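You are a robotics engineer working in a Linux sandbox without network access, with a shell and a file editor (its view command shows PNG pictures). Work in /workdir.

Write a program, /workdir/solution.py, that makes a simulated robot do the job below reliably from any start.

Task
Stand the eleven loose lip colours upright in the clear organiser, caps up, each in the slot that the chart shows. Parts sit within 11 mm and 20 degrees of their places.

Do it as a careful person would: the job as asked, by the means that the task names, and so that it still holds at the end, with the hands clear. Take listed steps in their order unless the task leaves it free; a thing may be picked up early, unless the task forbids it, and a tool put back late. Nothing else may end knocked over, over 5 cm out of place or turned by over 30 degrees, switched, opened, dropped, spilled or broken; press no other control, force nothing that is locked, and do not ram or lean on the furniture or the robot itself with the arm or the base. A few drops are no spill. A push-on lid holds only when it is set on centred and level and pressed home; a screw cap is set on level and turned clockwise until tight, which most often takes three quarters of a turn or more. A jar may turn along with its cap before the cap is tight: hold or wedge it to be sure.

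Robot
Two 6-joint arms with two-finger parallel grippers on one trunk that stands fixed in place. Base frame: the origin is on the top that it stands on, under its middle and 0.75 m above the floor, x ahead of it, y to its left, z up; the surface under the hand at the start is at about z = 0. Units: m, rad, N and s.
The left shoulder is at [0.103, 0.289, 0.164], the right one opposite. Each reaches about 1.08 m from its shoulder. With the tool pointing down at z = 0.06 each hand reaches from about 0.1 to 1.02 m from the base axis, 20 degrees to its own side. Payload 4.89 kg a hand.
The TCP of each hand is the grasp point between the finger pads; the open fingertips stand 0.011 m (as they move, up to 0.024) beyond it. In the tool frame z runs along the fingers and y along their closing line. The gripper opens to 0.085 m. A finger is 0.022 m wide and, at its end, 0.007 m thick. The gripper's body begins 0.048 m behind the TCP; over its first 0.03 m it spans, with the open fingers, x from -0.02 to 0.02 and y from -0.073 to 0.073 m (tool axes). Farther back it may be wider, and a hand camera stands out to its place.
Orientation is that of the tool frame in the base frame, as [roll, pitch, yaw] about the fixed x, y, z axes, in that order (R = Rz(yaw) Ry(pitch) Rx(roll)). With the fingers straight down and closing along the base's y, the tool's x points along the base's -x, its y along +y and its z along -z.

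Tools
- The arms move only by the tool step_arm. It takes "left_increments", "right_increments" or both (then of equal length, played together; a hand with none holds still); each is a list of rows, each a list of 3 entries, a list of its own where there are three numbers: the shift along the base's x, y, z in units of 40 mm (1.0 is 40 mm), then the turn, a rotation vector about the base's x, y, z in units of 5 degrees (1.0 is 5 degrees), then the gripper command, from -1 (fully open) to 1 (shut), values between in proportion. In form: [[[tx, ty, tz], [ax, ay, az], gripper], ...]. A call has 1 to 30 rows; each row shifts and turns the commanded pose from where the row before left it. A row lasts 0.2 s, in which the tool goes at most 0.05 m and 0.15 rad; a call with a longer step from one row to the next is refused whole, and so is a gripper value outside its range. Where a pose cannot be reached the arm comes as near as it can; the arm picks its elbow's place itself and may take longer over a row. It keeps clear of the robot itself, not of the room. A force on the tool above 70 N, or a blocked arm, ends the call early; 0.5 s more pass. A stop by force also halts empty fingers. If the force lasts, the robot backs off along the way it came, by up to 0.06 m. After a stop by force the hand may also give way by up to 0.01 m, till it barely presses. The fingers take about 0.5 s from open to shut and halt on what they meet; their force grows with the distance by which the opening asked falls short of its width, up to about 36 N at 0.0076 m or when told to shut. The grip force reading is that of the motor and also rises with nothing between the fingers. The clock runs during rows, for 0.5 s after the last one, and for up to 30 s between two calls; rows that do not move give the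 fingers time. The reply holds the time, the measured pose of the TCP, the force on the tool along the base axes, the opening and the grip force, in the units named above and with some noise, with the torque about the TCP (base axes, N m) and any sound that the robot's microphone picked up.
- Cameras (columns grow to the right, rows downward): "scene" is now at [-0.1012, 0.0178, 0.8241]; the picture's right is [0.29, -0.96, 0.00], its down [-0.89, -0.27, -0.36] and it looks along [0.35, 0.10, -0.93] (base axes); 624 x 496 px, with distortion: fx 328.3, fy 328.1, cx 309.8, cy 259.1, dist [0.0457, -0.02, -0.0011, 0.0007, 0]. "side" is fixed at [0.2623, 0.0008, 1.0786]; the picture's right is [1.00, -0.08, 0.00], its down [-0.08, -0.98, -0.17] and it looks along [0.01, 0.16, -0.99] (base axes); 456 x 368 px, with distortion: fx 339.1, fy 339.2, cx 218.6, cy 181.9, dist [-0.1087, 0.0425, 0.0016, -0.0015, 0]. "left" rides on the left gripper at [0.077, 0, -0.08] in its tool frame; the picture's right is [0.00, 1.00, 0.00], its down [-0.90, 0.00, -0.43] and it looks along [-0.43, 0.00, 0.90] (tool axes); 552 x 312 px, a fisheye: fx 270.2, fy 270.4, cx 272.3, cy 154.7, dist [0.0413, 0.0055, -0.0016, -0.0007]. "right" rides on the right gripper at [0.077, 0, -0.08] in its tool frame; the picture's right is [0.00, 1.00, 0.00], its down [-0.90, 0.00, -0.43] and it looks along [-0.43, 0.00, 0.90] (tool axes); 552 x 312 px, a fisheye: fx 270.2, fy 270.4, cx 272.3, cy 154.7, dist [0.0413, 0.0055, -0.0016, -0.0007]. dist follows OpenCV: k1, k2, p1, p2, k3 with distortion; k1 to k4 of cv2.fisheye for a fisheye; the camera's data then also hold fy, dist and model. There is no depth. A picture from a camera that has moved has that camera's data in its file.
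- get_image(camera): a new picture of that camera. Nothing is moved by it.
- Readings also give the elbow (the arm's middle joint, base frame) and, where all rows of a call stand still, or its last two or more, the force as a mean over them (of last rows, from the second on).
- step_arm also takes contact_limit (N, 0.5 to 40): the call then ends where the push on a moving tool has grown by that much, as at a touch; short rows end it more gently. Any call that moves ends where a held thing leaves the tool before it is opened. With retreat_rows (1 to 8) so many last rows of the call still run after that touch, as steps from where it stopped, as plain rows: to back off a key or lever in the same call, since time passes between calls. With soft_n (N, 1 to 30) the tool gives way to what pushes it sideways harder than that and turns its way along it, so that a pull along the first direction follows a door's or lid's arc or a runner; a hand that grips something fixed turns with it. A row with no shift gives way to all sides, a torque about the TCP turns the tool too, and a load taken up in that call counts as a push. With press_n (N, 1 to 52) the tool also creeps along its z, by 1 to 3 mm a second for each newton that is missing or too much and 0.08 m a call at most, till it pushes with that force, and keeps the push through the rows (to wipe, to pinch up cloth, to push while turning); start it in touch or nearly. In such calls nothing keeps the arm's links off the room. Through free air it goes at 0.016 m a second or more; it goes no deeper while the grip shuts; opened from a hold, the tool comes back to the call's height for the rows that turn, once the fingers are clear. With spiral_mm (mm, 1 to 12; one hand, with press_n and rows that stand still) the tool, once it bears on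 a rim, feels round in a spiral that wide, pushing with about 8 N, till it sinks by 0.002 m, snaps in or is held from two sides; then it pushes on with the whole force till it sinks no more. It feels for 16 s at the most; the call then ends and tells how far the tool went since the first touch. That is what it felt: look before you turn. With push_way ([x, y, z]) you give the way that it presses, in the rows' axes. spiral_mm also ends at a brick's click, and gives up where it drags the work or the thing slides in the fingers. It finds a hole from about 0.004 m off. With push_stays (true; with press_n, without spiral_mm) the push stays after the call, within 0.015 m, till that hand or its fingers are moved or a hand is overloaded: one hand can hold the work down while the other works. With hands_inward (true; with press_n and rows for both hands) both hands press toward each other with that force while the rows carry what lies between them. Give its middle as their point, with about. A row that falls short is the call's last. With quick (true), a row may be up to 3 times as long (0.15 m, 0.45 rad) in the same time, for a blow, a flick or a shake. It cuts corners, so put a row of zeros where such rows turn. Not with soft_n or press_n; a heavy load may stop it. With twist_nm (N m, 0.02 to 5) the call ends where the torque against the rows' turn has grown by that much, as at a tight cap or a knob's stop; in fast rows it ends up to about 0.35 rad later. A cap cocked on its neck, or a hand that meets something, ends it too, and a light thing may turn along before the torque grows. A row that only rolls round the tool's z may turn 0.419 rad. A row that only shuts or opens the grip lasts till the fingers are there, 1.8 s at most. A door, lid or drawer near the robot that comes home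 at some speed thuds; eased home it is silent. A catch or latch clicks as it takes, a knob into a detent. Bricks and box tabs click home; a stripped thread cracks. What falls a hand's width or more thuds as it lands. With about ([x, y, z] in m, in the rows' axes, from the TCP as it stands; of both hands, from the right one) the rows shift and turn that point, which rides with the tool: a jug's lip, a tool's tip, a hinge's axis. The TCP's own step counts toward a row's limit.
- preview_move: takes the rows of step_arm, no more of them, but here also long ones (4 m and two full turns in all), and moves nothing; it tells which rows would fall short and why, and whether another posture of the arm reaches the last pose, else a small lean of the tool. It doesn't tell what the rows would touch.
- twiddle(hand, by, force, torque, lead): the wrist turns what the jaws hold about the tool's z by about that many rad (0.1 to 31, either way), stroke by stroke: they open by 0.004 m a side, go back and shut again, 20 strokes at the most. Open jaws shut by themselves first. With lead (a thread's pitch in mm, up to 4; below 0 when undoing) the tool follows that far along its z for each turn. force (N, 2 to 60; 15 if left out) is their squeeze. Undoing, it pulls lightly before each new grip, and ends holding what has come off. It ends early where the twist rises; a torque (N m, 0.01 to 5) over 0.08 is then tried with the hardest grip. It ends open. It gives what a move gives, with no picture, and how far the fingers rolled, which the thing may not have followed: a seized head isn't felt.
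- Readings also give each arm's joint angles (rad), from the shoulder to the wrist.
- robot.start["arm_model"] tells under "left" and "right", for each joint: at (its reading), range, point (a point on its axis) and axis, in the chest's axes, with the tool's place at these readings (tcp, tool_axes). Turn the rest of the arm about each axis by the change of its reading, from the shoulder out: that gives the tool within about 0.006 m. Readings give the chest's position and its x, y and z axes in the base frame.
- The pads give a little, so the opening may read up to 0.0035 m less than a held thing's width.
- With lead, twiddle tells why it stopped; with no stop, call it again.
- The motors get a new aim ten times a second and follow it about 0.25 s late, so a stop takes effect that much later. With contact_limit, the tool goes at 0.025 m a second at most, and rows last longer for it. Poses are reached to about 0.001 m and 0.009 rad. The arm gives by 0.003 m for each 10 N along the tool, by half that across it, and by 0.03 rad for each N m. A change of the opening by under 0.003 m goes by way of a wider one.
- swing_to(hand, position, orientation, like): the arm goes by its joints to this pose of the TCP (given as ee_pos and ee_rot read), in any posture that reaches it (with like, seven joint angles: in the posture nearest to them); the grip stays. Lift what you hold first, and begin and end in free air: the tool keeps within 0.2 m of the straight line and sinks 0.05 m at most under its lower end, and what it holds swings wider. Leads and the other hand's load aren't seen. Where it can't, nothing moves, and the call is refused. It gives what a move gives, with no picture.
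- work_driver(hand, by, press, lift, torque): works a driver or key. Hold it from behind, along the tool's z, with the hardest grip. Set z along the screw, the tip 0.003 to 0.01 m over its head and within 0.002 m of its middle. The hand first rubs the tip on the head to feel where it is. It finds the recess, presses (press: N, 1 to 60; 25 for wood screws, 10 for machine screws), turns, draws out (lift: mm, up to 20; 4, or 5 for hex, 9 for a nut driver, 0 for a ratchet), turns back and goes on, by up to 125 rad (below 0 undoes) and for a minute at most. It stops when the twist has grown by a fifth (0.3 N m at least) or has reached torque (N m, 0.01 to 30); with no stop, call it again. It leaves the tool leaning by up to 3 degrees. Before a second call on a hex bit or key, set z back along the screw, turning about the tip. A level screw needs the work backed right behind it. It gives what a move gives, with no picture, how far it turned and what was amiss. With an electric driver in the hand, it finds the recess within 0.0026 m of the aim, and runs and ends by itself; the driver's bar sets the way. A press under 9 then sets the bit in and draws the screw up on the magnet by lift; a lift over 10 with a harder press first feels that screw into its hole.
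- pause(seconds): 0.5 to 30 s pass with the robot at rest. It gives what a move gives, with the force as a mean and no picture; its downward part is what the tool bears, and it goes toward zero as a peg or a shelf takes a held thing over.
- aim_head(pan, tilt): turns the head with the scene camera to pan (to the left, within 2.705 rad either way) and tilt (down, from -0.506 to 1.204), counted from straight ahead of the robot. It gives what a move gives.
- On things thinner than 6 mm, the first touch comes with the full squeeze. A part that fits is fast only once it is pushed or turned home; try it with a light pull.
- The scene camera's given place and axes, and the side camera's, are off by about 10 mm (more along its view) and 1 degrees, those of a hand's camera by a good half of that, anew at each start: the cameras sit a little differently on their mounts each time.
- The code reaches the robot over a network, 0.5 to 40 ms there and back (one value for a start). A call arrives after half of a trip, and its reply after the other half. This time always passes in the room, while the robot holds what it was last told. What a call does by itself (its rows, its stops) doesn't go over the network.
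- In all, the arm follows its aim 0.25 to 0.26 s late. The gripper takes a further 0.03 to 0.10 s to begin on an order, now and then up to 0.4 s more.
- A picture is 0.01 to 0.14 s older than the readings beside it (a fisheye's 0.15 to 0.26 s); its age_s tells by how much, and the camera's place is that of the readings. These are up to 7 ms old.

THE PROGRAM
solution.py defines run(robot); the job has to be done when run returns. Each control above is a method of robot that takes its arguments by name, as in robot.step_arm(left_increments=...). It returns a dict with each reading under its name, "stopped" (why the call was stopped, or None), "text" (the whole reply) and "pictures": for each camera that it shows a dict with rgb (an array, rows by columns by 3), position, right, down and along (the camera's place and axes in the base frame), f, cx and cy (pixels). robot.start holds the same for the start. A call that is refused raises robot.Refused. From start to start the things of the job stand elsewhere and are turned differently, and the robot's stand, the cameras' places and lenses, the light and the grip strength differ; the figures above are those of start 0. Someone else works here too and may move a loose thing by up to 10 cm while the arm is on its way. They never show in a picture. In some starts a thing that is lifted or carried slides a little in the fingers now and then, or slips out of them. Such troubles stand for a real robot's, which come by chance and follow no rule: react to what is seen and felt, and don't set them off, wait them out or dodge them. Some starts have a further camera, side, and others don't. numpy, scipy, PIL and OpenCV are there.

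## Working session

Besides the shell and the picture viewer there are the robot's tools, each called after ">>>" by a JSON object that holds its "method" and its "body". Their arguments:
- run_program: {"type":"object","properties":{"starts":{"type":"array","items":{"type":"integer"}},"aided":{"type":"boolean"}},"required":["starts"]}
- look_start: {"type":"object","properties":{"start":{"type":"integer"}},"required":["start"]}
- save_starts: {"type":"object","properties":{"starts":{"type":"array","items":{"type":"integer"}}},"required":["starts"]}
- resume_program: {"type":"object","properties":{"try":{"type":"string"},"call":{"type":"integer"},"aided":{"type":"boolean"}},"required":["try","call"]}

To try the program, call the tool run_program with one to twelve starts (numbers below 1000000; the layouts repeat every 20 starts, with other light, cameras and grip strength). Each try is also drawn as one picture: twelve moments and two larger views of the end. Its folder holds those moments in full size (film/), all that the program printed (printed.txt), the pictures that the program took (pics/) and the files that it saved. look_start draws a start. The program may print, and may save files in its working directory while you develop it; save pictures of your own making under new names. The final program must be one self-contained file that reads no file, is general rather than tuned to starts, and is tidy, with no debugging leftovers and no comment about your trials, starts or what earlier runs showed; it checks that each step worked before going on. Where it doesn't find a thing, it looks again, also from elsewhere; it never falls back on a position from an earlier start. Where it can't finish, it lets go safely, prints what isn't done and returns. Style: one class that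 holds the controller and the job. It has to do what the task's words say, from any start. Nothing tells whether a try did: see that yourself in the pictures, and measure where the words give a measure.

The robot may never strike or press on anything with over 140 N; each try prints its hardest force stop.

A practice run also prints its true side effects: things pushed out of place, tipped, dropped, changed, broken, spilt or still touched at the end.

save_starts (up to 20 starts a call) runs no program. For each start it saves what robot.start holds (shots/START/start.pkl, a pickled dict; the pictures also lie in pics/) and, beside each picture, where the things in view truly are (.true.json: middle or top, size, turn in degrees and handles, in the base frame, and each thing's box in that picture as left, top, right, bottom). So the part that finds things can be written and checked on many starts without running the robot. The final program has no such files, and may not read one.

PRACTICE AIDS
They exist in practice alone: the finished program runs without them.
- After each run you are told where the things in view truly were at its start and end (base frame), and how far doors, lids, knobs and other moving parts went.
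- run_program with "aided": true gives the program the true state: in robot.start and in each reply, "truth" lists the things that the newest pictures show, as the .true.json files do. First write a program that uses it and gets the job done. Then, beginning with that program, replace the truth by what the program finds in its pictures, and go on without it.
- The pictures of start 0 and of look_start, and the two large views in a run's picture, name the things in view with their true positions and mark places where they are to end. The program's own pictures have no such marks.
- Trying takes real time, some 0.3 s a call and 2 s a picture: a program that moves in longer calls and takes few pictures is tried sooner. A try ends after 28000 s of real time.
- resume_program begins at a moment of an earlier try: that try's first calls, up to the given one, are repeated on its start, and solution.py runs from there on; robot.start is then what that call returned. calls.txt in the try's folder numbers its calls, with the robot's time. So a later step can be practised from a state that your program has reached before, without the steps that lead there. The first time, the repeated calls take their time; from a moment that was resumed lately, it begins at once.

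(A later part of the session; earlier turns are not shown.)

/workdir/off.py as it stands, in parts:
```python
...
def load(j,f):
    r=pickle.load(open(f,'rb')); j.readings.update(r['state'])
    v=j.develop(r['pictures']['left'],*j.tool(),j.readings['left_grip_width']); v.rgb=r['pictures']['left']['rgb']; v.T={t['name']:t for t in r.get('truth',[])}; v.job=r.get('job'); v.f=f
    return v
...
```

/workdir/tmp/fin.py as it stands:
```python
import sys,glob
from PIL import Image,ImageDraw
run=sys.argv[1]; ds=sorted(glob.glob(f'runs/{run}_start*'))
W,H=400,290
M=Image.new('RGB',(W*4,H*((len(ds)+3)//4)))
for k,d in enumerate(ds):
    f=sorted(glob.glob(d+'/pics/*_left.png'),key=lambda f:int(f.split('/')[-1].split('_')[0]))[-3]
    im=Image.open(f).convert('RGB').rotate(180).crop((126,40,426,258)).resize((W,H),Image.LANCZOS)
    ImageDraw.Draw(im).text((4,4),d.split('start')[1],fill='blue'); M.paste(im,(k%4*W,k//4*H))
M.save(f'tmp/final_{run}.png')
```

View /workdir/tmp/final_049.png

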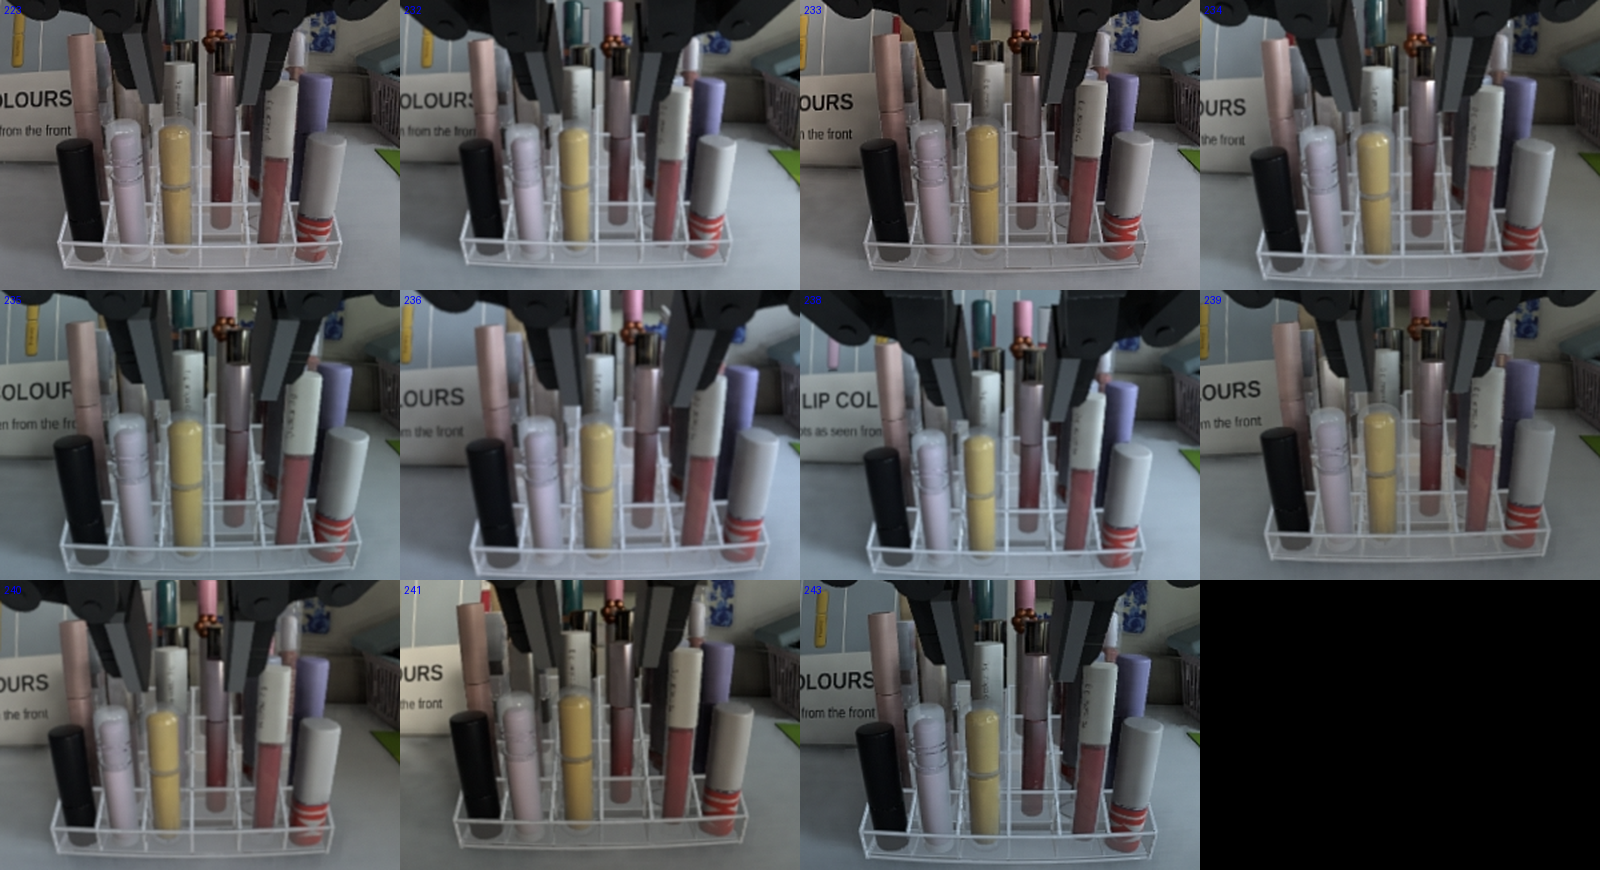

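>>> {"method": "run_program", "body": {"starts": [242,244,245,246,247,248,249,250,251,257]}}

```text
start 242: the program ran to its end; ended at 761 s after 580 calls; force stops 0; side effects: none; picture: runs/050_start242/film.png
truly, at the start (base frame, m): slim nude lip gloss middle [0.262, -0.115, 0.007], turned -87.0 degrees; coral lip gloss middle [0.255, -0.215, 0.007], turned -90.0 degrees; spare mauve lip gloss middle [0.24, 0.082, 0.008], turned -96.0 degrees; rose lip gloss middle [0.228, 0.172, 0.007], turned -92.0 degrees; grey lip gloss middle [0.284, 0.026, 0.008], turned -102.0 degrees; lilac lip gloss middle [0.251, -0.26, 0.008], turned -97.0 degrees; black lipstick middle [0.241, -0.024, 0.014], turned 109.0 degrees; blush pink lip gloss middle [0.272, -0.157, 0.009], turned -97.0 degrees; yellow lip gloss middle [0.222, 0.224, 0.011], turned -92.0 degrees; spare cherry lip gloss middle [0.261, -0.079, 0.008], turned -96.0 degrees; red and white lipstick middle [0.318, 0.208, 0.015], turned 109.0 degrees; green-capped pen cap middle [0.552, 0.292, 0.123], turned -59.0 degrees; grey-capped pen cap middle [0.556, 0.276, 0.119], turned -59.0 degrees; lilac highlighter pen cap middle [0.57, 0.265, 0.123], turned -58.0 degrees; grey-blue click pen button middle [0.598, 0.327, 0.168], slid to -0.0 (shut 0.0, open 0.005); mint pen cap middle [0.566, 0.321, 0.13], turned -59.0 degrees
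truly, at the end (base frame, m): slim nude lip gloss middle [0.374, -0.049, 0.05], turned 69.0 degrees; coral lip gloss middle [0.374, -0.076, 0.042], turned 89.0 degrees; spare mauve lip gloss middle [0.374, -0.103, 0.045], turned 125.0 degrees; rose lip gloss middle [0.374, -0.128, 0.043], turned 135.0 degrees; grey lip gloss middle [0.375, -0.155, 0.03], turned 126.0 degrees; lilac lip gloss middle [0.377, -0.18, 0.044], turned 135.0 degrees; black lipstick middle [0.348, -0.049, 0.017], turned 59.0 degrees; blush pink lip gloss middle [0.349, -0.076, 0.033], turned 21.0 degrees; yellow lip gloss middle [0.349, -0.103, 0.032], turned 83.0 degrees; spare cherry lip gloss middle [0.348, -0.154, 0.04], turned 77.0 degrees; red and white lipstick middle [0.349, -0.181, 0.018], turned 59.0 degrees; slim nude lip gloss wand middle [0.374, -0.049, 0.079], turned 69.0 degrees; beige square lip gloss wand middle [0.426, -0.05, 0.103], turned -90.0 degrees; plum lip gloss wand middle [0.427, -0.072, 0.103], turned -90.0 degrees; square dusty pink lip gloss wand middle [0.401, -0.051, 0.079], turned -90.0 degrees; dark teal lip gloss wand middle [0.427, -0.097, 0.103], turned -90.0 degrees
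truly, parts that move: grey-blue click pen button slides from 0 (shut) to 5 (open) mm: -0 at the start, -0 to -0 on the way, -0 at the end
Trouble: the coral gloss left the fingers
Trouble: the coral gloss left the fingers
All eleven stand in their slots.

start 244: the program ran to its end; ended at 695 s after 526 calls; force stops 0; side effects: none; picture: runs/050_start244/film.png
truly, at the start (base frame, m): slim nude lip gloss middle [0.266, -0.113, 0.007], turned -88.0 degrees; coral lip gloss middle [0.228, -0.204, 0.007], turned -85.0 degrees; spare mauve lip gloss middle [0.234, 0.082, 0.008], turned -108.0 degrees; rose lip gloss middle [0.232, 0.151, 0.007], turned -121.0 degrees; grey lip gloss middle [0.277, 0.031, 0.008], turned -95.0 degrees; lilac lip gloss middle [0.269, -0.256, 0.008], turned -100.0 degrees; black lipstick middle [0.266, -0.014, 0.014], turned -157.0 degrees; blush pink lip gloss middle [0.251, -0.16, 0.009], turned -86.0 degrees; yellow lip gloss middle [0.24, 0.239, 0.011], turned -87.0 degrees; spare cherry lip gloss middle [0.248, -0.064, 0.008], turned -90.0 degrees; red and white lipstick middle [0.35, 0.132, 0.015], turned 19.0 degrees; grey-blue click pen button middle [0.598, 0.326, 0.168], slid to -0.0 (shut 0.0, open 0.005); white and lime pen button middle [0.614, 0.313, 0.166], slid to -0.0 (shut 0.0, open 0.005); gold pen cap middle [0.618, 0.296, 0.148], turned -59.0 degrees; green-capped pen cap middle [0.552, 0.292, 0.123], turned -59.0 degrees; lilac highlighter pen cap middle [0.57, 0.265, 0.123], turned -58.0 degrees
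truly, at the end (base frame, m): slim nude lip gloss middle [0.374, -0.05, 0.05], turned 72.0 degrees; coral lip gloss middle [0.374, -0.075, 0.042], turned 89.0 degrees; spare mauve lip gloss middle [0.375, -0.102, 0.045], turned 131.0 degrees; rose lip gloss middle [0.374, -0.128, 0.043], turned 133.0 degrees; grey lip gloss middle [0.376, -0.155, 0.03], turned 130.0 degrees; lilac lip gloss middle [0.376, -0.18, 0.044], turned 135.0 degrees; black lipstick middle [0.349, -0.049, 0.017], turned 138.0 degrees; blush pink lip gloss middle [0.35, -0.074, 0.033], turned -32.0 degrees; yellow lip gloss middle [0.349, -0.102, 0.032], turned 78.0 degrees; spare cherry lip gloss middle [0.349, -0.155, 0.04], turned 76.0 degrees; red and white lipstick middle [0.349, -0.18, 0.018], turned -1.0 degrees; slim nude lip gloss wand middle [0.374, -0.05, 0.079], turned 72.0 degrees; beige square lip gloss wand middle [0.427, -0.05, 0.103], turned -90.0 degrees; plum lip gloss wand middle [0.427, -0.072, 0.103], turned -90.0 degrees; square dusty pink lip gloss wand middle [0.401, -0.051, 0.079], turned -90.0 degrees; dark teal lip gloss wand middle [0.427, -0.097, 0.103], turned -90.0 degrees
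truly, parts that move: grey-blue click pen button slides from 0 (shut) to 5 (open) mm: -0 at the start, -0 to -0 on the way, -0 at the end; white and lime pen button slides from 0 (shut) to 5 (open) mm: -0 at the start, -0 to -0 on the way, -0 at the end
Trouble: the pale pink gloss has swung in the fingers
Trouble: the pale pink gloss left the fingers
All eleven stand in their slots.

start 245: the program ran to its end; ended at 672 s after 489 calls; force stops 0; side effects: none; picture: runs/050_start245/film.png
truly, at the start (base frame, m): slim nude lip gloss middle [0.274, -0.166, 0.007], turned -107.0 degrees; coral lip gloss middle [0.266, -0.256, 0.007], turned -75.0 degrees; spare mauve lip gloss middle [0.251, 0.034, 0.008], turned -85.0 degrees; rose lip gloss middle [0.246, 0.109, 0.007], turned -112.0 degrees; grey lip gloss middle [0.233, -0.032, 0.008], turned -106.0 degrees; lilac lip gloss middle [0.258, -0.313, 0.008], turned -91.0 degrees; black lipstick middle [0.302, -0.057, 0.014], turned 52.0 degrees; blush pink lip gloss middle [0.28, -0.215, 0.009], turned -89.0 degrees; yellow lip gloss middle [0.216, 0.186, 0.011], turned -83.0 degrees; spare cherry lip gloss middle [0.26, -0.114, 0.008], turned -92.0 degrees; red and white lipstick middle [0.349, 0.171, 0.015], turned -46.0 degrees; grey-blue click pen button middle [0.598, 0.276, 0.168], slid to -0.0 (shut 0.0, open 0.005); white and lime pen button middle [0.614, 0.263, 0.166], slid to -0.0 (shut 0.0, open 0.005); lilac highlighter pen cap middle [0.57, 0.215, 0.123], turned -58.0 degrees; gold pen cap middle [0.618, 0.246, 0.148], turned -59.0 degrees; black gel pen cap middle [0.615, 0.23, 0.138], turned -59.0 degrees
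truly, at the end (base frame, m): slim nude lip gloss middle [0.372, -0.103, 0.05], turned 72.0 degrees; coral lip gloss middle [0.374, -0.129, 0.042], turned 90.0 degrees; spare mauve lip gloss middle [0.375, -0.156, 0.045], turned 133.0 degrees; rose lip gloss middle [0.377, -0.182, 0.043], turned 125.0 degrees; grey lip gloss middle [0.378, -0.207, 0.03], turned 130.0 degrees; lilac lip gloss middle [0.376, -0.232, 0.044], turned 135.0 degrees; black lipstick middle [0.348, -0.102, 0.017], turned -13.0 degrees; blush pink lip gloss middle [0.348, -0.126, 0.033], turned 20.0 degrees; yellow lip gloss middle [0.347, -0.151, 0.032], turned 70.0 degrees; spare cherry lip gloss middle [0.349, -0.207, 0.04], turned 76.0 degrees; red and white lipstick middle [0.35, -0.23, 0.018], turned -81.0 degrees; slim nude lip gloss wand middle [0.372, -0.103, 0.079], turned 72.0 degrees; beige square lip gloss wand middle [0.426, -0.101, 0.103], turned -90.0 degrees; plum lip gloss wand middle [0.426, -0.123, 0.103], turned -90.0 degrees; square dusty pink lip gloss wand middle [0.4, -0.101, 0.079], turned -90.0 degrees; dark teal lip gloss wand middle [0.427, -0.148, 0.103], turned -90.0 degrees
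truly, parts that move: grey-blue click pen button slides from 0 (shut) to 5 (open) mm: -0 at the start, -0 to -0 on the way, -0 at the end; white and lime pen button slides from 0 (shut) to 5 (open) mm: -0 at the start, -0 to -0 on the way, -0 at the end
All eleven stand in their slots.

start 246: the program ran to its end; ended at 651 s after 479 calls; force stops 0; side effects: none; picture: runs/050_start246/film.png
truly, at the start (base frame, m): slim nude lip gloss middle [0.256, -0.11, 0.007], turned -91.0 degrees; coral lip gloss middle [0.227, -0.2, 0.007], turned -88.0 degrees; spare mauve lip gloss middle [0.255, 0.089, 0.008], turned -94.0 degrees; rose lip gloss middle [0.245, 0.158, 0.007], turned -93.0 degrees; grey lip gloss middle [0.29, 0.025, 0.008], turned -89.0 degrees; lilac lip gloss middle [0.267, -0.248, 0.008], turned -91.0 degrees; black lipstick middle [0.232, -0.021, 0.014], turned -176.0 degrees; blush pink lip gloss middle [0.283, -0.153, 0.009], turned -86.0 degrees; yellow lip gloss middle [0.236, 0.221, 0.011], turned -83.0 degrees; spare cherry lip gloss middle [0.225, -0.071, 0.008], turned -83.0 degrees; red and white lipstick middle [0.418, 0.249, 0.015], turned -104.0 degrees; pink rosette lip gloss wand middle [0.427, -0.124, 0.102], turned -90.0 degrees; dark teal lip gloss wand middle [0.427, -0.097, 0.103], turned -90.0 degrees; brick-red lip gloss wand middle [0.428, -0.18, 0.095], turned -90.0 degrees; plum lip gloss wand middle [0.427, -0.072, 0.103], turned -90.0 degrees; grey-blue click pen button middle [0.598, 0.326, 0.168], slid to -0.0 (shut 0.0, open 0.005)
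truly, at the end (base frame, m): slim nude lip gloss middle [0.375, -0.051, 0.05], turned 69.0 degrees; coral lip gloss middle [0.375, -0.078, 0.042], turned 89.0 degrees; spare mauve lip gloss middle [0.377, -0.105, 0.045], turned 129.0 degrees; rose lip gloss middle [0.377, -0.13, 0.043], turned 134.0 degrees; grey lip gloss middle [0.378, -0.157, 0.03], turned 126.0 degrees; lilac lip gloss middle [0.379, -0.181, 0.044], turned 135.0 degrees; black lipstick middle [0.349, -0.052, 0.017], turned 134.0 degrees; blush pink lip gloss middle [0.349, -0.077, 0.033], turned 24.0 degrees; yellow lip gloss middle [0.349, -0.104, 0.032], turned 77.0 degrees; spare cherry lip gloss middle [0.351, -0.157, 0.04], turned 74.0 degrees; red and white lipstick middle [0.351, -0.182, 0.018], turned -154.0 degrees; slim nude lip gloss wand middle [0.375, -0.051, 0.079], turned 69.0 degrees; beige square lip gloss wand middle [0.426, -0.051, 0.103], turned -90.0 degrees; plum lip gloss wand middle [0.427, -0.073, 0.103], turned -90.0 degrees; square dusty pink lip gloss wand middle [0.4, -0.052, 0.079], turned -90.0 degrees; dark teal lip gloss wand middle [0.427, -0.098, 0.103], turned -90.0 degrees
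truly, parts that move: grey-blue click pen button slides from 0 (shut) to 5 (open) mm: -0 at the start, -0 to -0 on the way, -0 at the end; white and lime pen button slides from 0 (shut) to 5 (open) mm: -0 at the start, -0 to -0 on the way, -0 at the end
All eleven stand in their slots.

start 247: the program ran to its end; ended at 190 s after 130 calls; force stops 1, the hardest at 90 N; side effects: gloss beige tipped; pen cup tipped; pen spotted tipped; pen black tipped; pen gold tipped; pen lime tipped; picture: runs/050_start247/film.png
truly, at the start (base frame, m): slim nude lip gloss middle [0.251, -0.102, 0.007], turned -94.0 degrees; coral lip gloss middle [0.237, -0.206, 0.007], turned -94.0 degrees; spare mauve lip gloss middle [0.238, 0.093, 0.008], turned -97.0 degrees; rose lip gloss middle [0.239, 0.167, 0.007], turned -117.0 degrees; grey lip gloss middle [0.233, 0.026, 0.008], turned -80.0 degrees; lilac lip gloss middle [0.27, -0.248, 0.008], turned -89.0 degrees; black lipstick middle [0.288, -0.008, 0.014], turned 6.0 degrees; blush pink lip gloss middle [0.284, -0.162, 0.009], turned -98.0 degrees; yellow lip gloss middle [0.234, 0.233, 0.011], turned -88.0 degrees; spare cherry lip gloss middle [0.258, -0.064, 0.008], turned -87.0 degrees; red and white lipstick middle [0.414, 0.187, 0.015], turned -95.0 degrees; grey-blue click pen button middle [0.598, 0.326, 0.168], slid to -0.0 (shut 0.0, open 0.005); mint pen cap middle [0.566, 0.321, 0.13], turned -59.0 degrees; green-capped pen cap middle [0.552, 0.292, 0.123], turned -59.0 degrees; white and lime pen button middle [0.614, 0.313, 0.166], slid to -0.0 (shut 0.0, open 0.005); grey-capped pen cap middle [0.557, 0.276, 0.119], turned -59.0 degrees
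truly, at the end (base frame, m): slim nude lip gloss middle [0.251, -0.102, 0.007], turned -94.0 degrees; coral lip gloss middle [0.237, -0.206, 0.007], turned -94.0 degrees; spare mauve lip gloss middle [0.238, 0.093, 0.008], turned -97.0 degrees; rose lip gloss middle [0.239, 0.167, 0.007], turned -117.0 degrees; grey lip gloss middle [0.233, 0.026, 0.008], turned -80.0 degrees; lilac lip gloss middle [0.27, -0.248, 0.008], turned -89.0 degrees; black lipstick middle [0.287, -0.008, 0.014], turned 6.0 degrees; blush pink lip gloss middle [0.284, -0.162, 0.009], turned -98.0 degrees; yellow lip gloss middle [0.234, 0.233, 0.011], turned -88.0 degrees; spare cherry lip gloss middle [0.258, -0.064, 0.008], turned -87.0 degrees; beige square lip gloss wand middle [0.395, -0.08, 0.094], turned -71.0 degrees; square dusty pink lip gloss wand middle [0.382, -0.061, 0.077], turned -85.0 degrees; plum lip gloss wand middle [0.4, -0.098, 0.095], turned -77.0 degrees; square mauve-pink lip gloss wand middle [0.382, -0.081, 0.077], turned -88.0 degrees; dark teal lip gloss wand middle [0.404, -0.121, 0.095], turned -80.0 degrees; black lipstick cap middle [0.287, -0.009, 0.049], turned 6.0 degrees
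truly, parts that move: grey-blue click pen button slides from 0 (shut) to 5 (open) mm: -0 at the start, -0 to -0 on the way, -0 at the end; white and lime pen button slides from 0 (shut) to 5 (open) mm: -0 at the start, -0 to -0 on the way, -0 at the end
Trouble: the left arm did not get where it was sent
Trouble: the chart could not be read
Trouble: the chart could not be read
Not standing in their slots: red and white lipstick, black lipstick, yellow gloss, pale pink gloss, lilac gloss, grey gloss, rose gloss, mauve gloss, coral gloss, nude gloss, cherry gloss.

start 248: the program ran to its end; ended at 655 s after 482 calls; force stops 0; side effects: none; picture: runs/050_start248/film.png
truly, at the start (base frame, m): slim nude lip gloss middle [0.272, -0.161, 0.007], turned -91.0 degrees; coral lip gloss middle [0.241, -0.263, 0.007], turned -92.0 degrees; spare mauve lip gloss middle [0.233, 0.036, 0.008], turned -94.0 degrees; rose lip gloss middle [0.243, 0.123, 0.007], turned -97.0 degrees; grey lip gloss middle [0.286, -0.01, 0.008], turned -84.0 degrees; lilac lip gloss middle [0.234, -0.325, 0.008], turned -117.0 degrees; black lipstick middle [0.239, -0.058, 0.014], turned 164.0 degrees; blush pink lip gloss middle [0.261, -0.215, 0.009], turned -102.0 degrees; yellow lip gloss middle [0.22, 0.166, 0.011], turned -92.0 degrees; spare cherry lip gloss middle [0.263, -0.119, 0.008], turned -102.0 degrees; red and white lipstick middle [0.343, 0.064, 0.015], turned 40.0 degrees; grey-blue click pen button middle [0.598, 0.276, 0.168], slid to -0.0 (shut 0.0, open 0.005); white and lime pen button middle [0.614, 0.263, 0.166], slid to -0.0 (shut 0.0, open 0.005); gold pen cap middle [0.618, 0.246, 0.148], turned -59.0 degrees; black gel pen cap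 middle [0.615, 0.23, 0.138], turned -59.0 degrees; mint pen cap middle [0.566, 0.271, 0.13], turned -59.0 degrees
truly, at the end (base frame, m): slim nude lip gloss middle [0.374, -0.099, 0.05], turned 68.0 degrees; coral lip gloss middle [0.375, -0.125, 0.042], turned 89.0 degrees; spare mauve lip gloss middle [0.374, -0.151, 0.045], turned 124.0 degrees; rose lip gloss middle [0.375, -0.178, 0.043], turned 160.0 degrees; grey lip gloss middle [0.375, -0.204, 0.03], turned 125.0 degrees; lilac lip gloss middle [0.376, -0.228, 0.044], turned 136.0 degrees; black lipstick middle [0.348, -0.099, 0.017], turned 113.0 degrees; blush pink lip gloss middle [0.351, -0.126, 0.033], turned 27.0 degrees; yellow lip gloss middle [0.35, -0.152, 0.032], turned 77.0 degrees; spare cherry lip gloss middle [0.35, -0.204, 0.04], turned 73.0 degrees; red and white lipstick middle [0.349, -0.232, 0.018], turned 34.0 degrees; slim nude lip gloss wand middle [0.374, -0.099, 0.079], turned 68.0 degrees; beige square lip gloss wand middle [0.426, -0.101, 0.103], turned -90.0 degrees; plum lip gloss wand middle [0.426, -0.123, 0.103], turned -90.0 degrees; square dusty pink lip gloss wand middle [0.4, -0.101, 0.079], turned -90.0 degrees; dark teal lip gloss wand middle [0.426, -0.148, 0.103], turned -90.0 degrees
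truly, parts that move: grey-blue click pen button slides from 0 (shut) to 5 (open) mm: -0 at the start, -0 to -0 on the way, -0 at the end; white and lime pen button slides from 0 (shut) to 5 (open) mm: -0 at the start, -0 to -0 on the way, -0 at the end
All eleven stand in their slots.

start 249: the program ran to its end; ended at 638 s after 480 calls; force stops 0; side effects: none; picture: runs/050_start249/film.png
truly, at the start (base frame, m): slim nude lip gloss middle [0.237, -0.17, 0.007], turned -92.0 degrees; coral lip gloss middle [0.228, -0.266, 0.007], turned -79.0 degrees; spare mauve lip gloss middle [0.226, 0.036, 0.008], turned -93.0 degrees; rose lip gloss middle [0.232, 0.111, 0.007], turned -90.0 degrees; grey lip gloss middle [0.249, -0.024, 0.008], turned -98.0 degrees; lilac lip gloss middle [0.248, -0.326, 0.008], turned -88.0 degrees; black lipstick middle [0.27, -0.068, 0.014], turned 134.0 degrees; blush pink lip gloss middle [0.287, -0.217, 0.009], turned -79.0 degrees; yellow lip gloss middle [0.22, 0.164, 0.011], turned -91.0 degrees; spare cherry lip gloss middle [0.259, -0.13, 0.008], turned -101.0 degrees; red and white lipstick middle [0.326, 0.151, 0.015], turned 48.0 degrees; lilac highlighter pen cap middle [0.57, 0.215, 0.123], turned -58.0 degrees; white and lime pen button middle [0.614, 0.263, 0.166], slid to -0.0 (shut 0.0, open 0.005); grey-capped pen cap middle [0.557, 0.226, 0.119], turned -59.0 degrees; green-capped pen cap middle [0.552, 0.242, 0.123], turned -59.0 degrees; gold pen cap middle [0.618, 0.246, 0.148], turned -59.0 degrees
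truly, at the end (base frame, m): slim nude lip gloss middle [0.373, -0.1, 0.05], turned 72.0 degrees; coral lip gloss middle [0.373, -0.126, 0.042], turned 91.0 degrees; spare mauve lip gloss middle [0.375, -0.153, 0.045], turned 131.0 degrees; rose lip gloss middle [0.374, -0.177, 0.043], turned 134.0 degrees; grey lip gloss middle [0.376, -0.205, 0.03], turned 131.0 degrees; lilac lip gloss middle [0.376, -0.229, 0.044], turned 135.0 degrees; black lipstick middle [0.348, -0.1, 0.017], turned 84.0 degrees; blush pink lip gloss middle [0.35, -0.125, 0.033], turned 24.0 degrees; yellow lip gloss middle [0.348, -0.153, 0.032], turned 77.0 degrees; spare cherry lip gloss middle [0.349, -0.205, 0.04], turned 76.0 degrees; red and white lipstick middle [0.35, -0.231, 0.018], turned 13.0 degrees; slim nude lip gloss wand middle [0.373, -0.1, 0.079], turned 72.0 degrees; beige square lip gloss wand middle [0.426, -0.1, 0.103], turned -90.0 degrees; plum lip gloss wand middle [0.426, -0.122, 0.103], turned -90.0 degrees; square dusty pink lip gloss wand middle [0.4, -0.101, 0.079], turned -90.0 degrees; dark teal lip gloss wand middle [0.426, -0.147, 0.103], turned -90.0 degrees
truly, parts that move: white and lime pen button slides from 0 (shut) to 5 (open) mm: -0 at the start, -0 to -0 on the way, -0 at the end
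All eleven stand in their slots.

start 250: the program ran to its end; ended at 714 s after 531 calls; force stops 0; side effects: none; picture: runs/050_start250/film.png
truly, at the start (base frame, m): slim nude lip gloss middle [0.252, -0.116, 0.007], turned -93.0 degrees; coral lip gloss middle [0.241, -0.199, 0.007], turned -92.0 degrees; spare mauve lip gloss middle [0.23, 0.071, 0.008], turned -98.0 degrees; rose lip gloss middle [0.229, 0.171, 0.007], turned -96.0 degrees; grey lip gloss middle [0.23, 0.014, 0.008], turned -97.0 degrees; lilac lip gloss middle [0.253, -0.26, 0.008], turned -88.0 degrees; black lipstick middle [0.296, 0.004, 0.014], turned -28.0 degrees; blush pink lip gloss middle [0.239, -0.154, 0.009], turned -84.0 degrees; yellow lip gloss middle [0.224, 0.228, 0.011], turned -74.0 degrees; spare cherry lip gloss middle [0.283, -0.072, 0.008], turned -91.0 degrees; red and white lipstick middle [0.408, 0.259, 0.015], turned -170.0 degrees; grey-blue click pen button middle [0.598, 0.326, 0.168], slid to -0.0 (shut 0.0, open 0.005); white and lime pen button middle [0.614, 0.313, 0.166], slid to -0.0 (shut 0.0, open 0.005); mint pen cap middle [0.566, 0.321, 0.13], turned -59.0 degrees; green-capped pen cap middle [0.552, 0.292, 0.123], turned -59.0 degrees; short black pen cap middle [0.581, 0.325, 0.123], turned -58.0 degrees
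truly, at the end (base frame, m): slim nude lip gloss middle [0.374, -0.049, 0.05], turned 66.0 degrees; coral lip gloss middle [0.375, -0.075, 0.042], turned 92.0 degrees; spare mauve lip gloss middle [0.375, -0.102, 0.045], turned 126.0 degrees; rose lip gloss middle [0.375, -0.129, 0.043], turned 150.0 degrees; grey lip gloss middle [0.376, -0.154, 0.03], turned 125.0 degrees; lilac lip gloss middle [0.376, -0.181, 0.044], turned 135.0 degrees; black lipstick middle [0.349, -0.049, 0.017], turned -102.0 degrees; blush pink lip gloss middle [0.35, -0.075, 0.033], turned 20.0 degrees; yellow lip gloss middle [0.349, -0.103, 0.032], turned 70.0 degrees; spare cherry lip gloss middle [0.349, -0.154, 0.04], turned 75.0 degrees; red and white lipstick middle [0.349, -0.181, 0.018], turned 139.0 degrees; slim nude lip gloss wand middle [0.374, -0.049, 0.079], turned 66.0 degrees; beige square lip gloss wand middle [0.427, -0.05, 0.103], turned -90.0 degrees; plum lip gloss wand middle [0.427, -0.072, 0.103], turned -90.0 degrees; square dusty pink lip gloss wand middle [0.401, -0.051, 0.079], turned -90.0 degrees; dark teal lip gloss wand middle [0.427, -0.097, 0.103], turned -90.0 degrees
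truly, parts that move: grey-blue click pen button slides from 0 (shut) to 5 (open) mm: -0 at the start, -0 to -0 on the way, -0 at the end; white and lime pen button slides from 0 (shut) to 5 (open) mm: -0 at the start, -0 to -0 on the way, -0 at the end
Trouble: the yellow gloss left the fingers
Trouble: the black lipstick has slid in the fingers
All eleven stand in their slots.

start 251: the program ran to its end; ended at 678 s after 495 calls; force stops 0; side effects: none; picture: runs/050_start251/film.png
truly, at the start (base frame, m): slim nude lip gloss middle [0.186, -0.079, 0.007], turned -88.0 degrees; coral lip gloss middle [0.218, -0.169, 0.007], turned -98.0 degrees; spare mauve lip gloss middle [0.182, 0.13, 0.008], turned -98.0 degrees; rose lip gloss middle [0.195, 0.217, 0.007], turned -96.0 degrees; grey lip gloss middle [0.256, 0.065, 0.008], turned -90.0 degrees; lilac lip gloss middle [0.223, -0.214, 0.008], turned -90.0 degrees; black lipstick middle [0.166, 0.028, 0.014], turned 3.0 degrees; blush pink lip gloss middle [0.225, -0.12, 0.009], turned -88.0 degrees; yellow lip gloss middle [0.177, 0.267, 0.011], turned -82.0 degrees; spare cherry lip gloss middle [0.189, -0.024, 0.008], turned -97.0 degrees; red and white lipstick middle [0.253, 0.268, 0.015], turned 156.0 degrees; plum lip gloss wand middle [0.377, -0.022, 0.103], turned -90.0 degrees; beige square lip gloss wand middle [0.377, 0.0, 0.103], turned -90.0 degrees; dark teal lip gloss wand middle [0.377, -0.047, 0.103], turned -90.0 degrees; lip colour chart middle [0.495, 0.083, 0.17], turned -85.0 degrees; grey-blue click pen button middle [0.548, 0.376, 0.168], slid to -0.0 (shut 0.0, open 0.005)
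truly, at the end (base frame, m): slim nude lip gloss middle [0.324, 0.0, 0.05], turned 66.0 degrees; coral lip gloss middle [0.324, -0.026, 0.042], turned 90.0 degrees; spare mauve lip gloss middle [0.325, -0.052, 0.045], turned 125.0 degrees; rose lip gloss middle [0.325, -0.079, 0.043], turned 146.0 degrees; grey lip gloss middle [0.326, -0.104, 0.03], turned 125.0 degrees; lilac lip gloss middle [0.326, -0.129, 0.044], turned 136.0 degrees; black lipstick middle [0.298, 0.001, 0.017], turned -47.0 degrees; blush pink lip gloss middle [0.3, -0.025, 0.033], turned 20.0 degrees; yellow lip gloss middle [0.298, -0.054, 0.032], turned 82.0 degrees; spare cherry lip gloss middle [0.299, -0.106, 0.04], turned 77.0 degrees; red and white lipstick middle [0.299, -0.131, 0.018], turned 66.0 degrees; slim nude lip gloss wand middle [0.324, 0.0, 0.079], turned 66.0 degrees; beige square lip gloss wand middle [0.376, -0.001, 0.103], turned -90.0 degrees; plum lip gloss wand middle [0.376, -0.023, 0.103], turned -90.0 degrees; square dusty pink lip gloss wand middle [0.35, -0.001, 0.079], turned -90.0 degrees; dark teal lip gloss wand middle [0.377, -0.048, 0.103], turned -90.0 degrees
truly, parts that move: grey-blue click pen button slides from 0 (shut) to 5 (open) mm: -0 at the start, -0 to -0 on the way, -0 at the end; white and lime pen button slides from 0 (shut) to 5 (open) mm: -0 at the start, -0 to -0 on the way, -0 at the end
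All eleven stand in their slots.

start 257: the program ran to its end; ended at 655 s after 485 calls; force stops 0; side effects: none; picture: runs/050_start257/film.png
truly, at the start (base frame, m): slim nude lip gloss middle [0.187, -0.105, 0.007], turned -92.0 degrees; coral lip gloss middle [0.214, -0.203, 0.007], turned -88.0 degrees; spare mauve lip gloss middle [0.183, 0.079, 0.008], turned -103.0 degrees; rose lip gloss middle [0.195, 0.172, 0.007], turned -90.0 degrees; grey lip gloss middle [0.234, 0.028, 0.008], turned -89.0 degrees; lilac lip gloss middle [0.211, -0.261, 0.008], turned -85.0 degrees; black lipstick middle [0.249, -0.029, 0.014], turned 34.0 degrees; blush pink lip gloss middle [0.191, -0.163, 0.009], turned -82.0 degrees; yellow lip gloss middle [0.184, 0.21, 0.011], turned -85.0 degrees; spare cherry lip gloss middle [0.194, -0.069, 0.008], turned -93.0 degrees; red and white lipstick middle [0.222, 0.131, 0.015], turned -39.0 degrees; grey-blue click pen button middle [0.548, 0.327, 0.168], slid to -0.0 (shut 0.0, open 0.005); white and lime pen button middle [0.564, 0.313, 0.166], slid to -0.0 (shut 0.0, open 0.005); gold pen cap middle [0.568, 0.296, 0.148], turned -59.0 degrees; green-capped pen cap middle [0.502, 0.292, 0.123], turned -59.0 degrees; mint pen cap middle [0.516, 0.321, 0.13], turned -59.0 degrees
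truly, at the end (base frame, m): slim nude lip gloss middle [0.323, -0.05, 0.05], turned 70.0 degrees; coral lip gloss middle [0.324, -0.077, 0.042], turned 92.0 degrees; spare mauve lip gloss middle [0.325, -0.103, 0.045], turned 126.0 degrees; rose lip gloss middle [0.325, -0.129, 0.043], turned 136.0 degrees; grey lip gloss middle [0.326, -0.155, 0.03], turned 126.0 degrees; lilac lip gloss middle [0.326, -0.18, 0.044], turned 136.0 degrees; black lipstick middle [0.299, -0.049, 0.017], turned -16.0 degrees; blush pink lip gloss middle [0.301, -0.075, 0.033], turned 28.0 degrees; yellow lip gloss middle [0.3, -0.101, 0.032], turned 58.0 degrees; spare cherry lip gloss middle [0.299, -0.155, 0.04], turned 76.0 degrees; red and white lipstick middle [0.299, -0.181, 0.018], turned -74.0 degrees; slim nude lip gloss wand middle [0.323, -0.05, 0.079], turned 70.0 degrees; beige square lip gloss wand middle [0.377, -0.05, 0.103], turned -90.0 degrees; plum lip gloss wand middle [0.377, -0.072, 0.103], turned -90.0 degrees; square dusty pink lip gloss wand middle [0.351, -0.05, 0.079], turned -90.0 degrees; dark teal lip gloss wand middle [0.377, -0.097, 0.103], turned -90.0 degrees
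truly, parts that move: grey-blue click pen button slides from 0 (shut) to 5 (open) mm: -0 at the start, -0 to -0 on the way, -0 at the end; white and lime pen button slides from 0 (shut) to 5 (open) mm: -0 at the start, -0 to -0 on the way, -0 at the end
All eleven stand in their slots.
```

```bash
cd /workdir && head -40 runs/050_start247/calls.txt | tr '\n' ';' && python - <<'EOF'
import json,glob,numpy as np,cv2
fs=sorted(glob.glob('runs/050_start247/pics/*_left.json'),key=lambda f:int(f.split('/')[-1].split('_')[0]))
CA=np.array([[0,1,0],[-.9,0,-.43],[-.43,0,.9]]).T
ims=[]
for f in fs:
    j=json.load(open(f)); R=np.array([j[k] for k in('right','down','along')]).T@CA.T
    p=np.array(j['position']);a=R@[-.32,0,.947]
    t=p-a*(p[2]-.03)/a[2]
    print(f.split('/')[-1][:-10],np.round(p,2),np.round(t[:2],2))
    im=cv2.imread(f[:-5]+'.png'); cv2.putText(im,f.split('/')[-1][:3],(5,20),0,.7,(0,255,255),2); ims.append(im)
ims=ims[1:10]
cv2.imwrite('tmp/m247.png',np.vstack([np.hstack(ims[i:i+3]) for i in range(0,9,3)]))
EOF
sed -n 528,712p solution.py; python tmp/fin.py 050
```

```text
1 6.9 s step_arm;2 12.2 s step_arm;3 13.8 s step_arm;4 15.8 s step_arm;5 16.8 s pause;6 16.8 s get_image;7 18.6 s step_arm;8 19.6 s pause;9 19.6 s get_image;10 21.4 s step_arm;11 22.4 s pause;12 22.4 s get_image;13 36.8 s preview_move;14 38.7 s step_arm;15 39.7 s pause;16 39.8 s get_image;17 40.1 s preview_move;18 43.0 s step_arm;19 44.1 s pause;20 44.1 s get_image;21 44.1 s preview_move;22 46.7 s step_arm;23 47.7 s pause;24 47.7 s get_image;25 47.8 s preview_move;26 50.5 s step_arm;27 51.5 s pause;28 51.5 s get_image;29 53.4 s preview_move;30 56.1 s step_arm;31 57.2 s pause;32 57.2 s get_image;33 57.5 s preview_move;34 60.4 s step_arm;35 61.4 s pause;36 61.5 s get_image;37 61.5 s preview_move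;38 64.0 s step_arm;39 65.1 s pause;40 65.1 s get_image;000 [0.38 0.32 0.38] [0.5  0.32]
008 [0.22 0.17 0.32] [0.25 0.17]
012 [ 0.22 -0.03  0.33] [ 0.26 -0.03]
015 [ 0.22 -0.23  0.32] [ 0.26 -0.23]
020 [ 0.31 -0.11  0.29] [ 0.37 -0.11]
025 [0.21 0.03 0.18] [ 0.31 -0.09]
029 [ 0.12 -0.08  0.13] [ 0.31 -0.08]
034 [ 0.19 -0.22  0.2 ] [ 0.31 -0.08]
039 [ 0.24 -0.1   0.28] [ 0.31 -0.09]
044 [ 0.22 -0.02  0.18] [ 0.34 -0.11]
048 [ 0.16 -0.15  0.14] [ 0.34 -0.11]
053 [ 0.26 -0.26  0.2 ] [ 0.34 -0.11]
059 [0.25 0.17 0.38] [0.29 0.17]
063 [ 0.25 -0.03  0.39] [ 0.29 -0.03]
066 [ 0.25 -0.23  0.38] [ 0.29 -0.23]
071 [ 0.31 -0.11  0.28] [ 0.37 -0.11]
076 [0.27 0.01 0.18] [ 0.37 -0.11]
080 [ 0.19 -0.11  0.14] [ 0.37 -0.11]
085 [ 0.27 -0.23  0.18] [ 0.37 -0.11]
090 [0.23 0.04 0.32] [1.06 0.04]
094 [ 0.23 -0.02  0.32] [ 1.11 -0.02]
099 [0.21 0.1  0.31] [1.13 0.1 ]
103 [0.2  0.02 0.33] [0.83 0.02]
107 [0.28 0.17 0.44] [0.33 0.17]
110 [ 0.28 -0.03  0.44] [ 0.33 -0.03]
113 [ 0.28 -0.23  0.45] [ 0.33 -0.23]
118 [ 0.31 -0.11  0.29] [ 0.37 -0.11]
122 [0.27 0.01 0.17] [ 0.37 -0.11]
127 [ 0.19 -0.11  0.14] [ 0.37 -0.11]
131 [ 0.27 -0.23  0.18] [ 0.37 -0.11]
136 [0.23 0.04 0.32] [1.06 0.04]
140 [ 0.23 -0.02  0.31] [ 1.14 -0.02]
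145 [0.21 0.1  0.32] [1.12 0.1 ]
149 [0.19 0.02 0.33] [0.83 0.02]
    # ------------------------------------------------------------------ the organiser and the chart

    def find_panel(self, views, drawing, lead, step, height, lean, xs, ys, yaws):
        """Find a leaning panel by its bright lines. The drawing has a layer for the level lines and one for
        the rising lines, and begins `lead` pixels below the base line. Gives a score and x, y, yaw, rise."""
        slack, sideways = int(.012 / np.sin(np.radians(lean)) / step), int((ys[1] - ys[0]) / 2 / step)
        across = (np.arange(drawing.shape[1] + 2 * sideways) - sideways - (drawing.shape[1] - 1) / 2) * step
        along = (np.arange(drawing.shape[0] + 2 * slack) - slack - lead) * step
        best = (-np.inf, None)
        for yaw, x in product(yaws, xs):
            left = heading(yaw + 90)
            rising = heading(yaw) * np.cos(np.radians(lean)) + UP * np.sin(np.radians(lean))
            origin = np.array([x, np.mean(ys), height])
            points = origin + across[None, :, None] * left + along[:, None, None] * rising
            total = weight = 0
            for view in views:
                pixels = self.project(view, points)
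                grey, valid = sample(view.grey, pixels), sample(view.valid, pixels)[..., None]
                smooth = cv2.blur(grey, (7, 1)), cv2.blur(grey, (1, 7))
                ridges = np.dstack([layer - np.maximum(np.roll(layer, 2, axis), np.roll(layer, -2, axis))
                                    for axis, layer in enumerate(smooth)])
                total, weight = total + valid * np.clip(ridges / .05, 0, 1), weight + valid
            scores = cv2.matchTemplate(total / np.maximum(weight, 1), drawing, cv2.TM_CCORR)
            i, j = np.unravel_index(scores.argmax(), scores.shape)
            if scores[i, j] > best[0]:
                found = origin + (j - sideways) * step * left + (i - slack) * step * rising
                best = scores[i, j], np.array([found[0], found[1], yaw, found[2] - height])
        return best

    @staticmethod
    def line_drawing(level, rising, inside):
        """Lines count for a panel inside its outline, and against it where they run on outside."""
        lines = np.dstack([level, rising]) * np.where(inside, 1, -.5)[..., None]
        return (lines / lines[lines > 0].sum()).astype(np.float32)

    def find_rim(self, views, xs, ys, yaws):
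        step, lean = .0015, np.degrees(np.arctan(RIM_RISE))
        column, row = np.meshgrid(np.arange(-73, 74) * step / PITCH[1],
                                  np.arange(-24, 42) * step * np.cos(np.radians(lean)) / PITCH[0])
        drawing = self.line_drawing(*[np.exp(-((k - np.round(k)) / .05) ** 2) for k in (row, column)],
                                    (np.abs(column) < 3.15) & (row > -.15))
        return self.find_panel(views, drawing, 24, step, FRONT_RIM, lean, xs, ys, yaws)

    def find_rim_near(self, view, guess, reach):
        return self.find_rim([view], guess[0] + np.arange(-reach, reach + 1e-6, .008),
                             (guess[1] - reach, guess[1] + reach), guess[2] + np.arange(-4.5, 5, 1.5))[1]

    def rim_points(self, organiser, ahead=0):
        """Points on the walls' tops round the two free rows, each moved `ahead` along its wall."""
        spots = np.array([.25, .5, .75]) + ahead
        grid = [(i, j + k) for i, j, k in product(range(3), range(6), spots)]
        grid += [(i + k, j) for i, j, k in product(range(2), range(7), spots)]
        return self.on_rim(*np.array(grid).T, organiser)

    def rim_profiles(self, view, organiser, mount, reach):
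        """The brightness across the expected walls, in quarter pixels, and how sharply it bends."""
        pixels = self.project(view, self.rim_points(organiser), mount)
        along = unit(self.project(view, self.rim_points(organiser, .01), mount) - pixels)
        normal = along[:, ::-1] * [1, -1]
        patch = (pixels[:, None, None] + np.arange(-reach - 3, reach + 3.01, .25)[:, None, None] * normal[:, None, None]
                 + np.arange(-2, 3)[:, None] * along[:, None, None])
        grey = map_coordinates(view.grey, [patch[..., 1], patch[..., 0]], order=3, mode="nearest").mean(2)
        return pixels, normal, grey, grey[:, 12:-12] - (grey[:, 4:-20] + grey[:, 20:-4]) / 2

    def rim_marks(self, view, organiser, mount, reach):
        """Where the bright walls truly cross the picture near the expected points."""
        pixels, normal, grey, bend = self.rim_profiles(view, organiser, mount, reach)
        ridge = grey[:, 12:-12] - np.maximum(grey[:, :-24], grey[:, 24:])
        best = np.where(ridge > ridge.max(1, keepdims=True) / 2, bend, -9).argmax(1)
        found = (ridge.max(1) > .025) & (best > 0) & (best < 8 * reach) & (sample(view.valid, pixels[None])[0] > .99)
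        return pixels + (best / 4 - reach)[:, None] * normal, normal, found

    def best_columns(self, views, organiser, mount):
        """The grid also fits when it is whole columns off: take the shift that has walls all over."""
        choices = [np.r_[self.on_rim(0, column, organiser)[:2], organiser[2:]] for column in range(1, 6)]
        walls = [np.mean([np.minimum(np.abs(self.rim_profiles(view, choice, mount, 1)[3]).max(1), .04)
                          for view in views]) for choice in choices]
        return max(walls) / .04, choices[np.argmax(walls)]

    def fit_rim(self, views, first):
        """Fit the organiser's pose to the walls seen; the first time also its columns and the camera's mount.
        Gives the share of the marks that agree, the pose and the mount."""
        doubt = .032 if first else .016
        marks = [self.rim_marks(view, self.find_rim_near(view, self.organiser, doubt), self.mount, 4) for view in views]

        def errors(x):
            points = self.rim_points(np.r_[x[:3], 0])
            return np.concatenate([((self.project(view, points, x[3:]) - pixels) * normal).sum(1)[found]
                                   for view, (pixels, normal, found) in zip(views, marks)]
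                                  + [(x[3:] - self.mount) / (.02 if first else 1e-6)])

        x = np.r_[self.organiser[:3], self.mount]
        for loss, reach in (("soft_l1", 4), ("soft_l1", 3), ("cauchy", 2), ("cauchy", 2), ("cauchy", 2)):
            x = least_squares(errors, x, loss=loss, f_scale=.4, x_scale=[1, 1, 500, 1, 1, 1, 5, 5, 5]).x
            if first:
                x[:3] = self.best_columns(views, np.r_[x[:3], 0], x[3:])[1][:3]
            marks = [self.rim_marks(view, np.r_[x[:3], 0], x[3:], reach) for view in views]
        agreeing = (np.abs(errors(x)[:-6]) < .8).sum() / sum(len(found) for _, _, found in marks)
        return agreeing, np.r_[x[:3], 0], x[3:]

    def follow_organiser(self, views):
        """Take note where the organiser has plainly been shifted a little, and tell whether it has."""
        fitted = self.fit_rim(views, first=False)[1]
        shift = np.linalg.norm(self.rim_points(fitted) - self.rim_points(self.organiser), axis=1).max()
        before, after = [np.mean([self.rim_marks(view, organiser, self.mount, 1)[2] for view in views])
                         for organiser in (self.organiser, fitted)]
        if not (.003 < shift < .016 and after > 1.3 * before + .08):
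            return False
        self.organiser = fitted
        for tube in self.tubes:
            if tube.placed:
                tube.foot = self.slot_floor(tube.slot)
        return True

    def spot_organiser(self, views):
        """Find the organiser roughly, and with it how far the camera is from its given place along its view."""
        found = []
        for depth in np.arange(-2, 3) * .018:
            self.mount = np.r_[0, 0, depth, 0, 0, 0]
            found.append((*self.find_rim(views, np.arange(.2, .46, .012), (-.35, .15), np.arange(-12, 13, 3)), depth))
        score, organiser, depth = max(found, key=lambda entry: entry[0])
        if score < .12:
            raise RuntimeError("the organiser was not found")
        self.organiser, self.mount[2] = organiser * [1, 1, 1, 0], depth + organiser[3]

    def measure_organiser(self):
        """Measure the organiser's slots and the camera's mount from close by; gives the picture from above."""
        for swing in (0, 12, -12):
            above = self.look_at(self.on_rim(1.2, 3), swing, -5, .26)
            if above is None:
                continue
            self.organiser = self.find_rim_near(above, self.organiser, .04) * [1, 1, 1, 0]
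            close = [self.look_at(self.on_rim(1.2, 3), yaw + swing, tilt, .21)
                     for yaw, tilt in ((-50, 28), (0, 42), (50, 28))]
            close = [above] + [view for view in close if view]
            agreeing, organiser, mount = self.fit_rim(close, first=True)
            if len(close) > 2 and agreeing > .6 and self.best_columns(close, organiser, mount)[0] > .91:
                self.organiser, self.mount = organiser, mount
                return above
        raise RuntimeError("the organiser's slots could not be measured")

    def find_chart(self, view):
        step = .002
        column, height = np.meshgrid(np.arange(-85, 86) * step / CHART_CELL, np.arange(25, 185) * step)
        inside = (np.abs(column) < 2.5) & np.any([(height > low) & (height < high) for low, high in CHART_ROWS], 0)
        drawing = self.line_drawing(0 * column, np.exp(-((column - np.round(column)) / .04) ** 2), inside)
        x, y = self.organiser[:2]
        return self.find_panel([view], drawing, -25, step, 0, CHART_LEAN, x + np.arange(.1, .18, .005),
                               (y - .05, y + .35), np.arange(-10, 11, 2))

    def chart_slots(self, view, chart):
        """Give each tube the cell whose drawing is most like it; tells the worst misfit and the slots."""
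        x, y, yaw, rise = chart
        rising = heading(yaw) * np.cos(np.radians(CHART_LEAN)) + UP * np.sin(np.radians(CHART_LEAN))
        across, heights = np.meshgrid([-.018, -.015, -.002, 0, .002, .015, .018], CHART_HEIGHTS)
        slots, drawn = list(product(range(2), range(6))), []
        for row, column in slots:
            pixels = self.project(view, [x, y, rise] + (CHART_ROWS[row][0] + heights)[..., None] * rising
                                  + ((2.5 - column) * CHART_CELL + across)[..., None] * heading(yaw + 90))
            tone = sample(view.raw, pixels)
            tone = tone[:, 2:5].mean(1) - np.median(tone[:, [0, 1, 5, 6]], 1)
            drawn.append(tone.reshape(2, -1, 3).mean(1).ravel() + 1 - sample(view.valid, pixels).min())
        weights = np.tile([.5, 1, 1], 2)
        misfits = cdist(weights * ([DRAWINGS[tube.name] for tube in self.tubes] + [[0] * 6]), weights * drawn)
        tubes, cells = linear_sum_assignment(misfits ** 2)
        return misfits[tubes, cells].max(), [slots[cell] for cell in cells]

    def read_chart(self):
        for ahead, left, tilt in ((0, .16, 52), (0, .1, 54), (-.02, .22, 54), (-.03, .14, 46)):
            if not self.travel(np.r_[self.organiser[:2] + [ahead, left], .33, 0, tilt]):
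                continue
            view = self.look()
            found = self.find_chart(view)[1]
            charts = [found + np.r_[cells * CHART_CELL * heading(found[2] + 90), 0] for cells in (0, 1, -1)]
            (misfit, slots), chart = min(((self.chart_slots(view, chart), chart) for chart in charts),
                                         key=lambda entry: entry[0][0])
            if misfit < .28:
                self.chart = chart
                for tube, slot in zip(self.tubes, slots):
                    tube.slot = slot
                return
        raise RuntimeError("the chart could not be read")

    # ------------------------------------------------------------------ finding tubes
```

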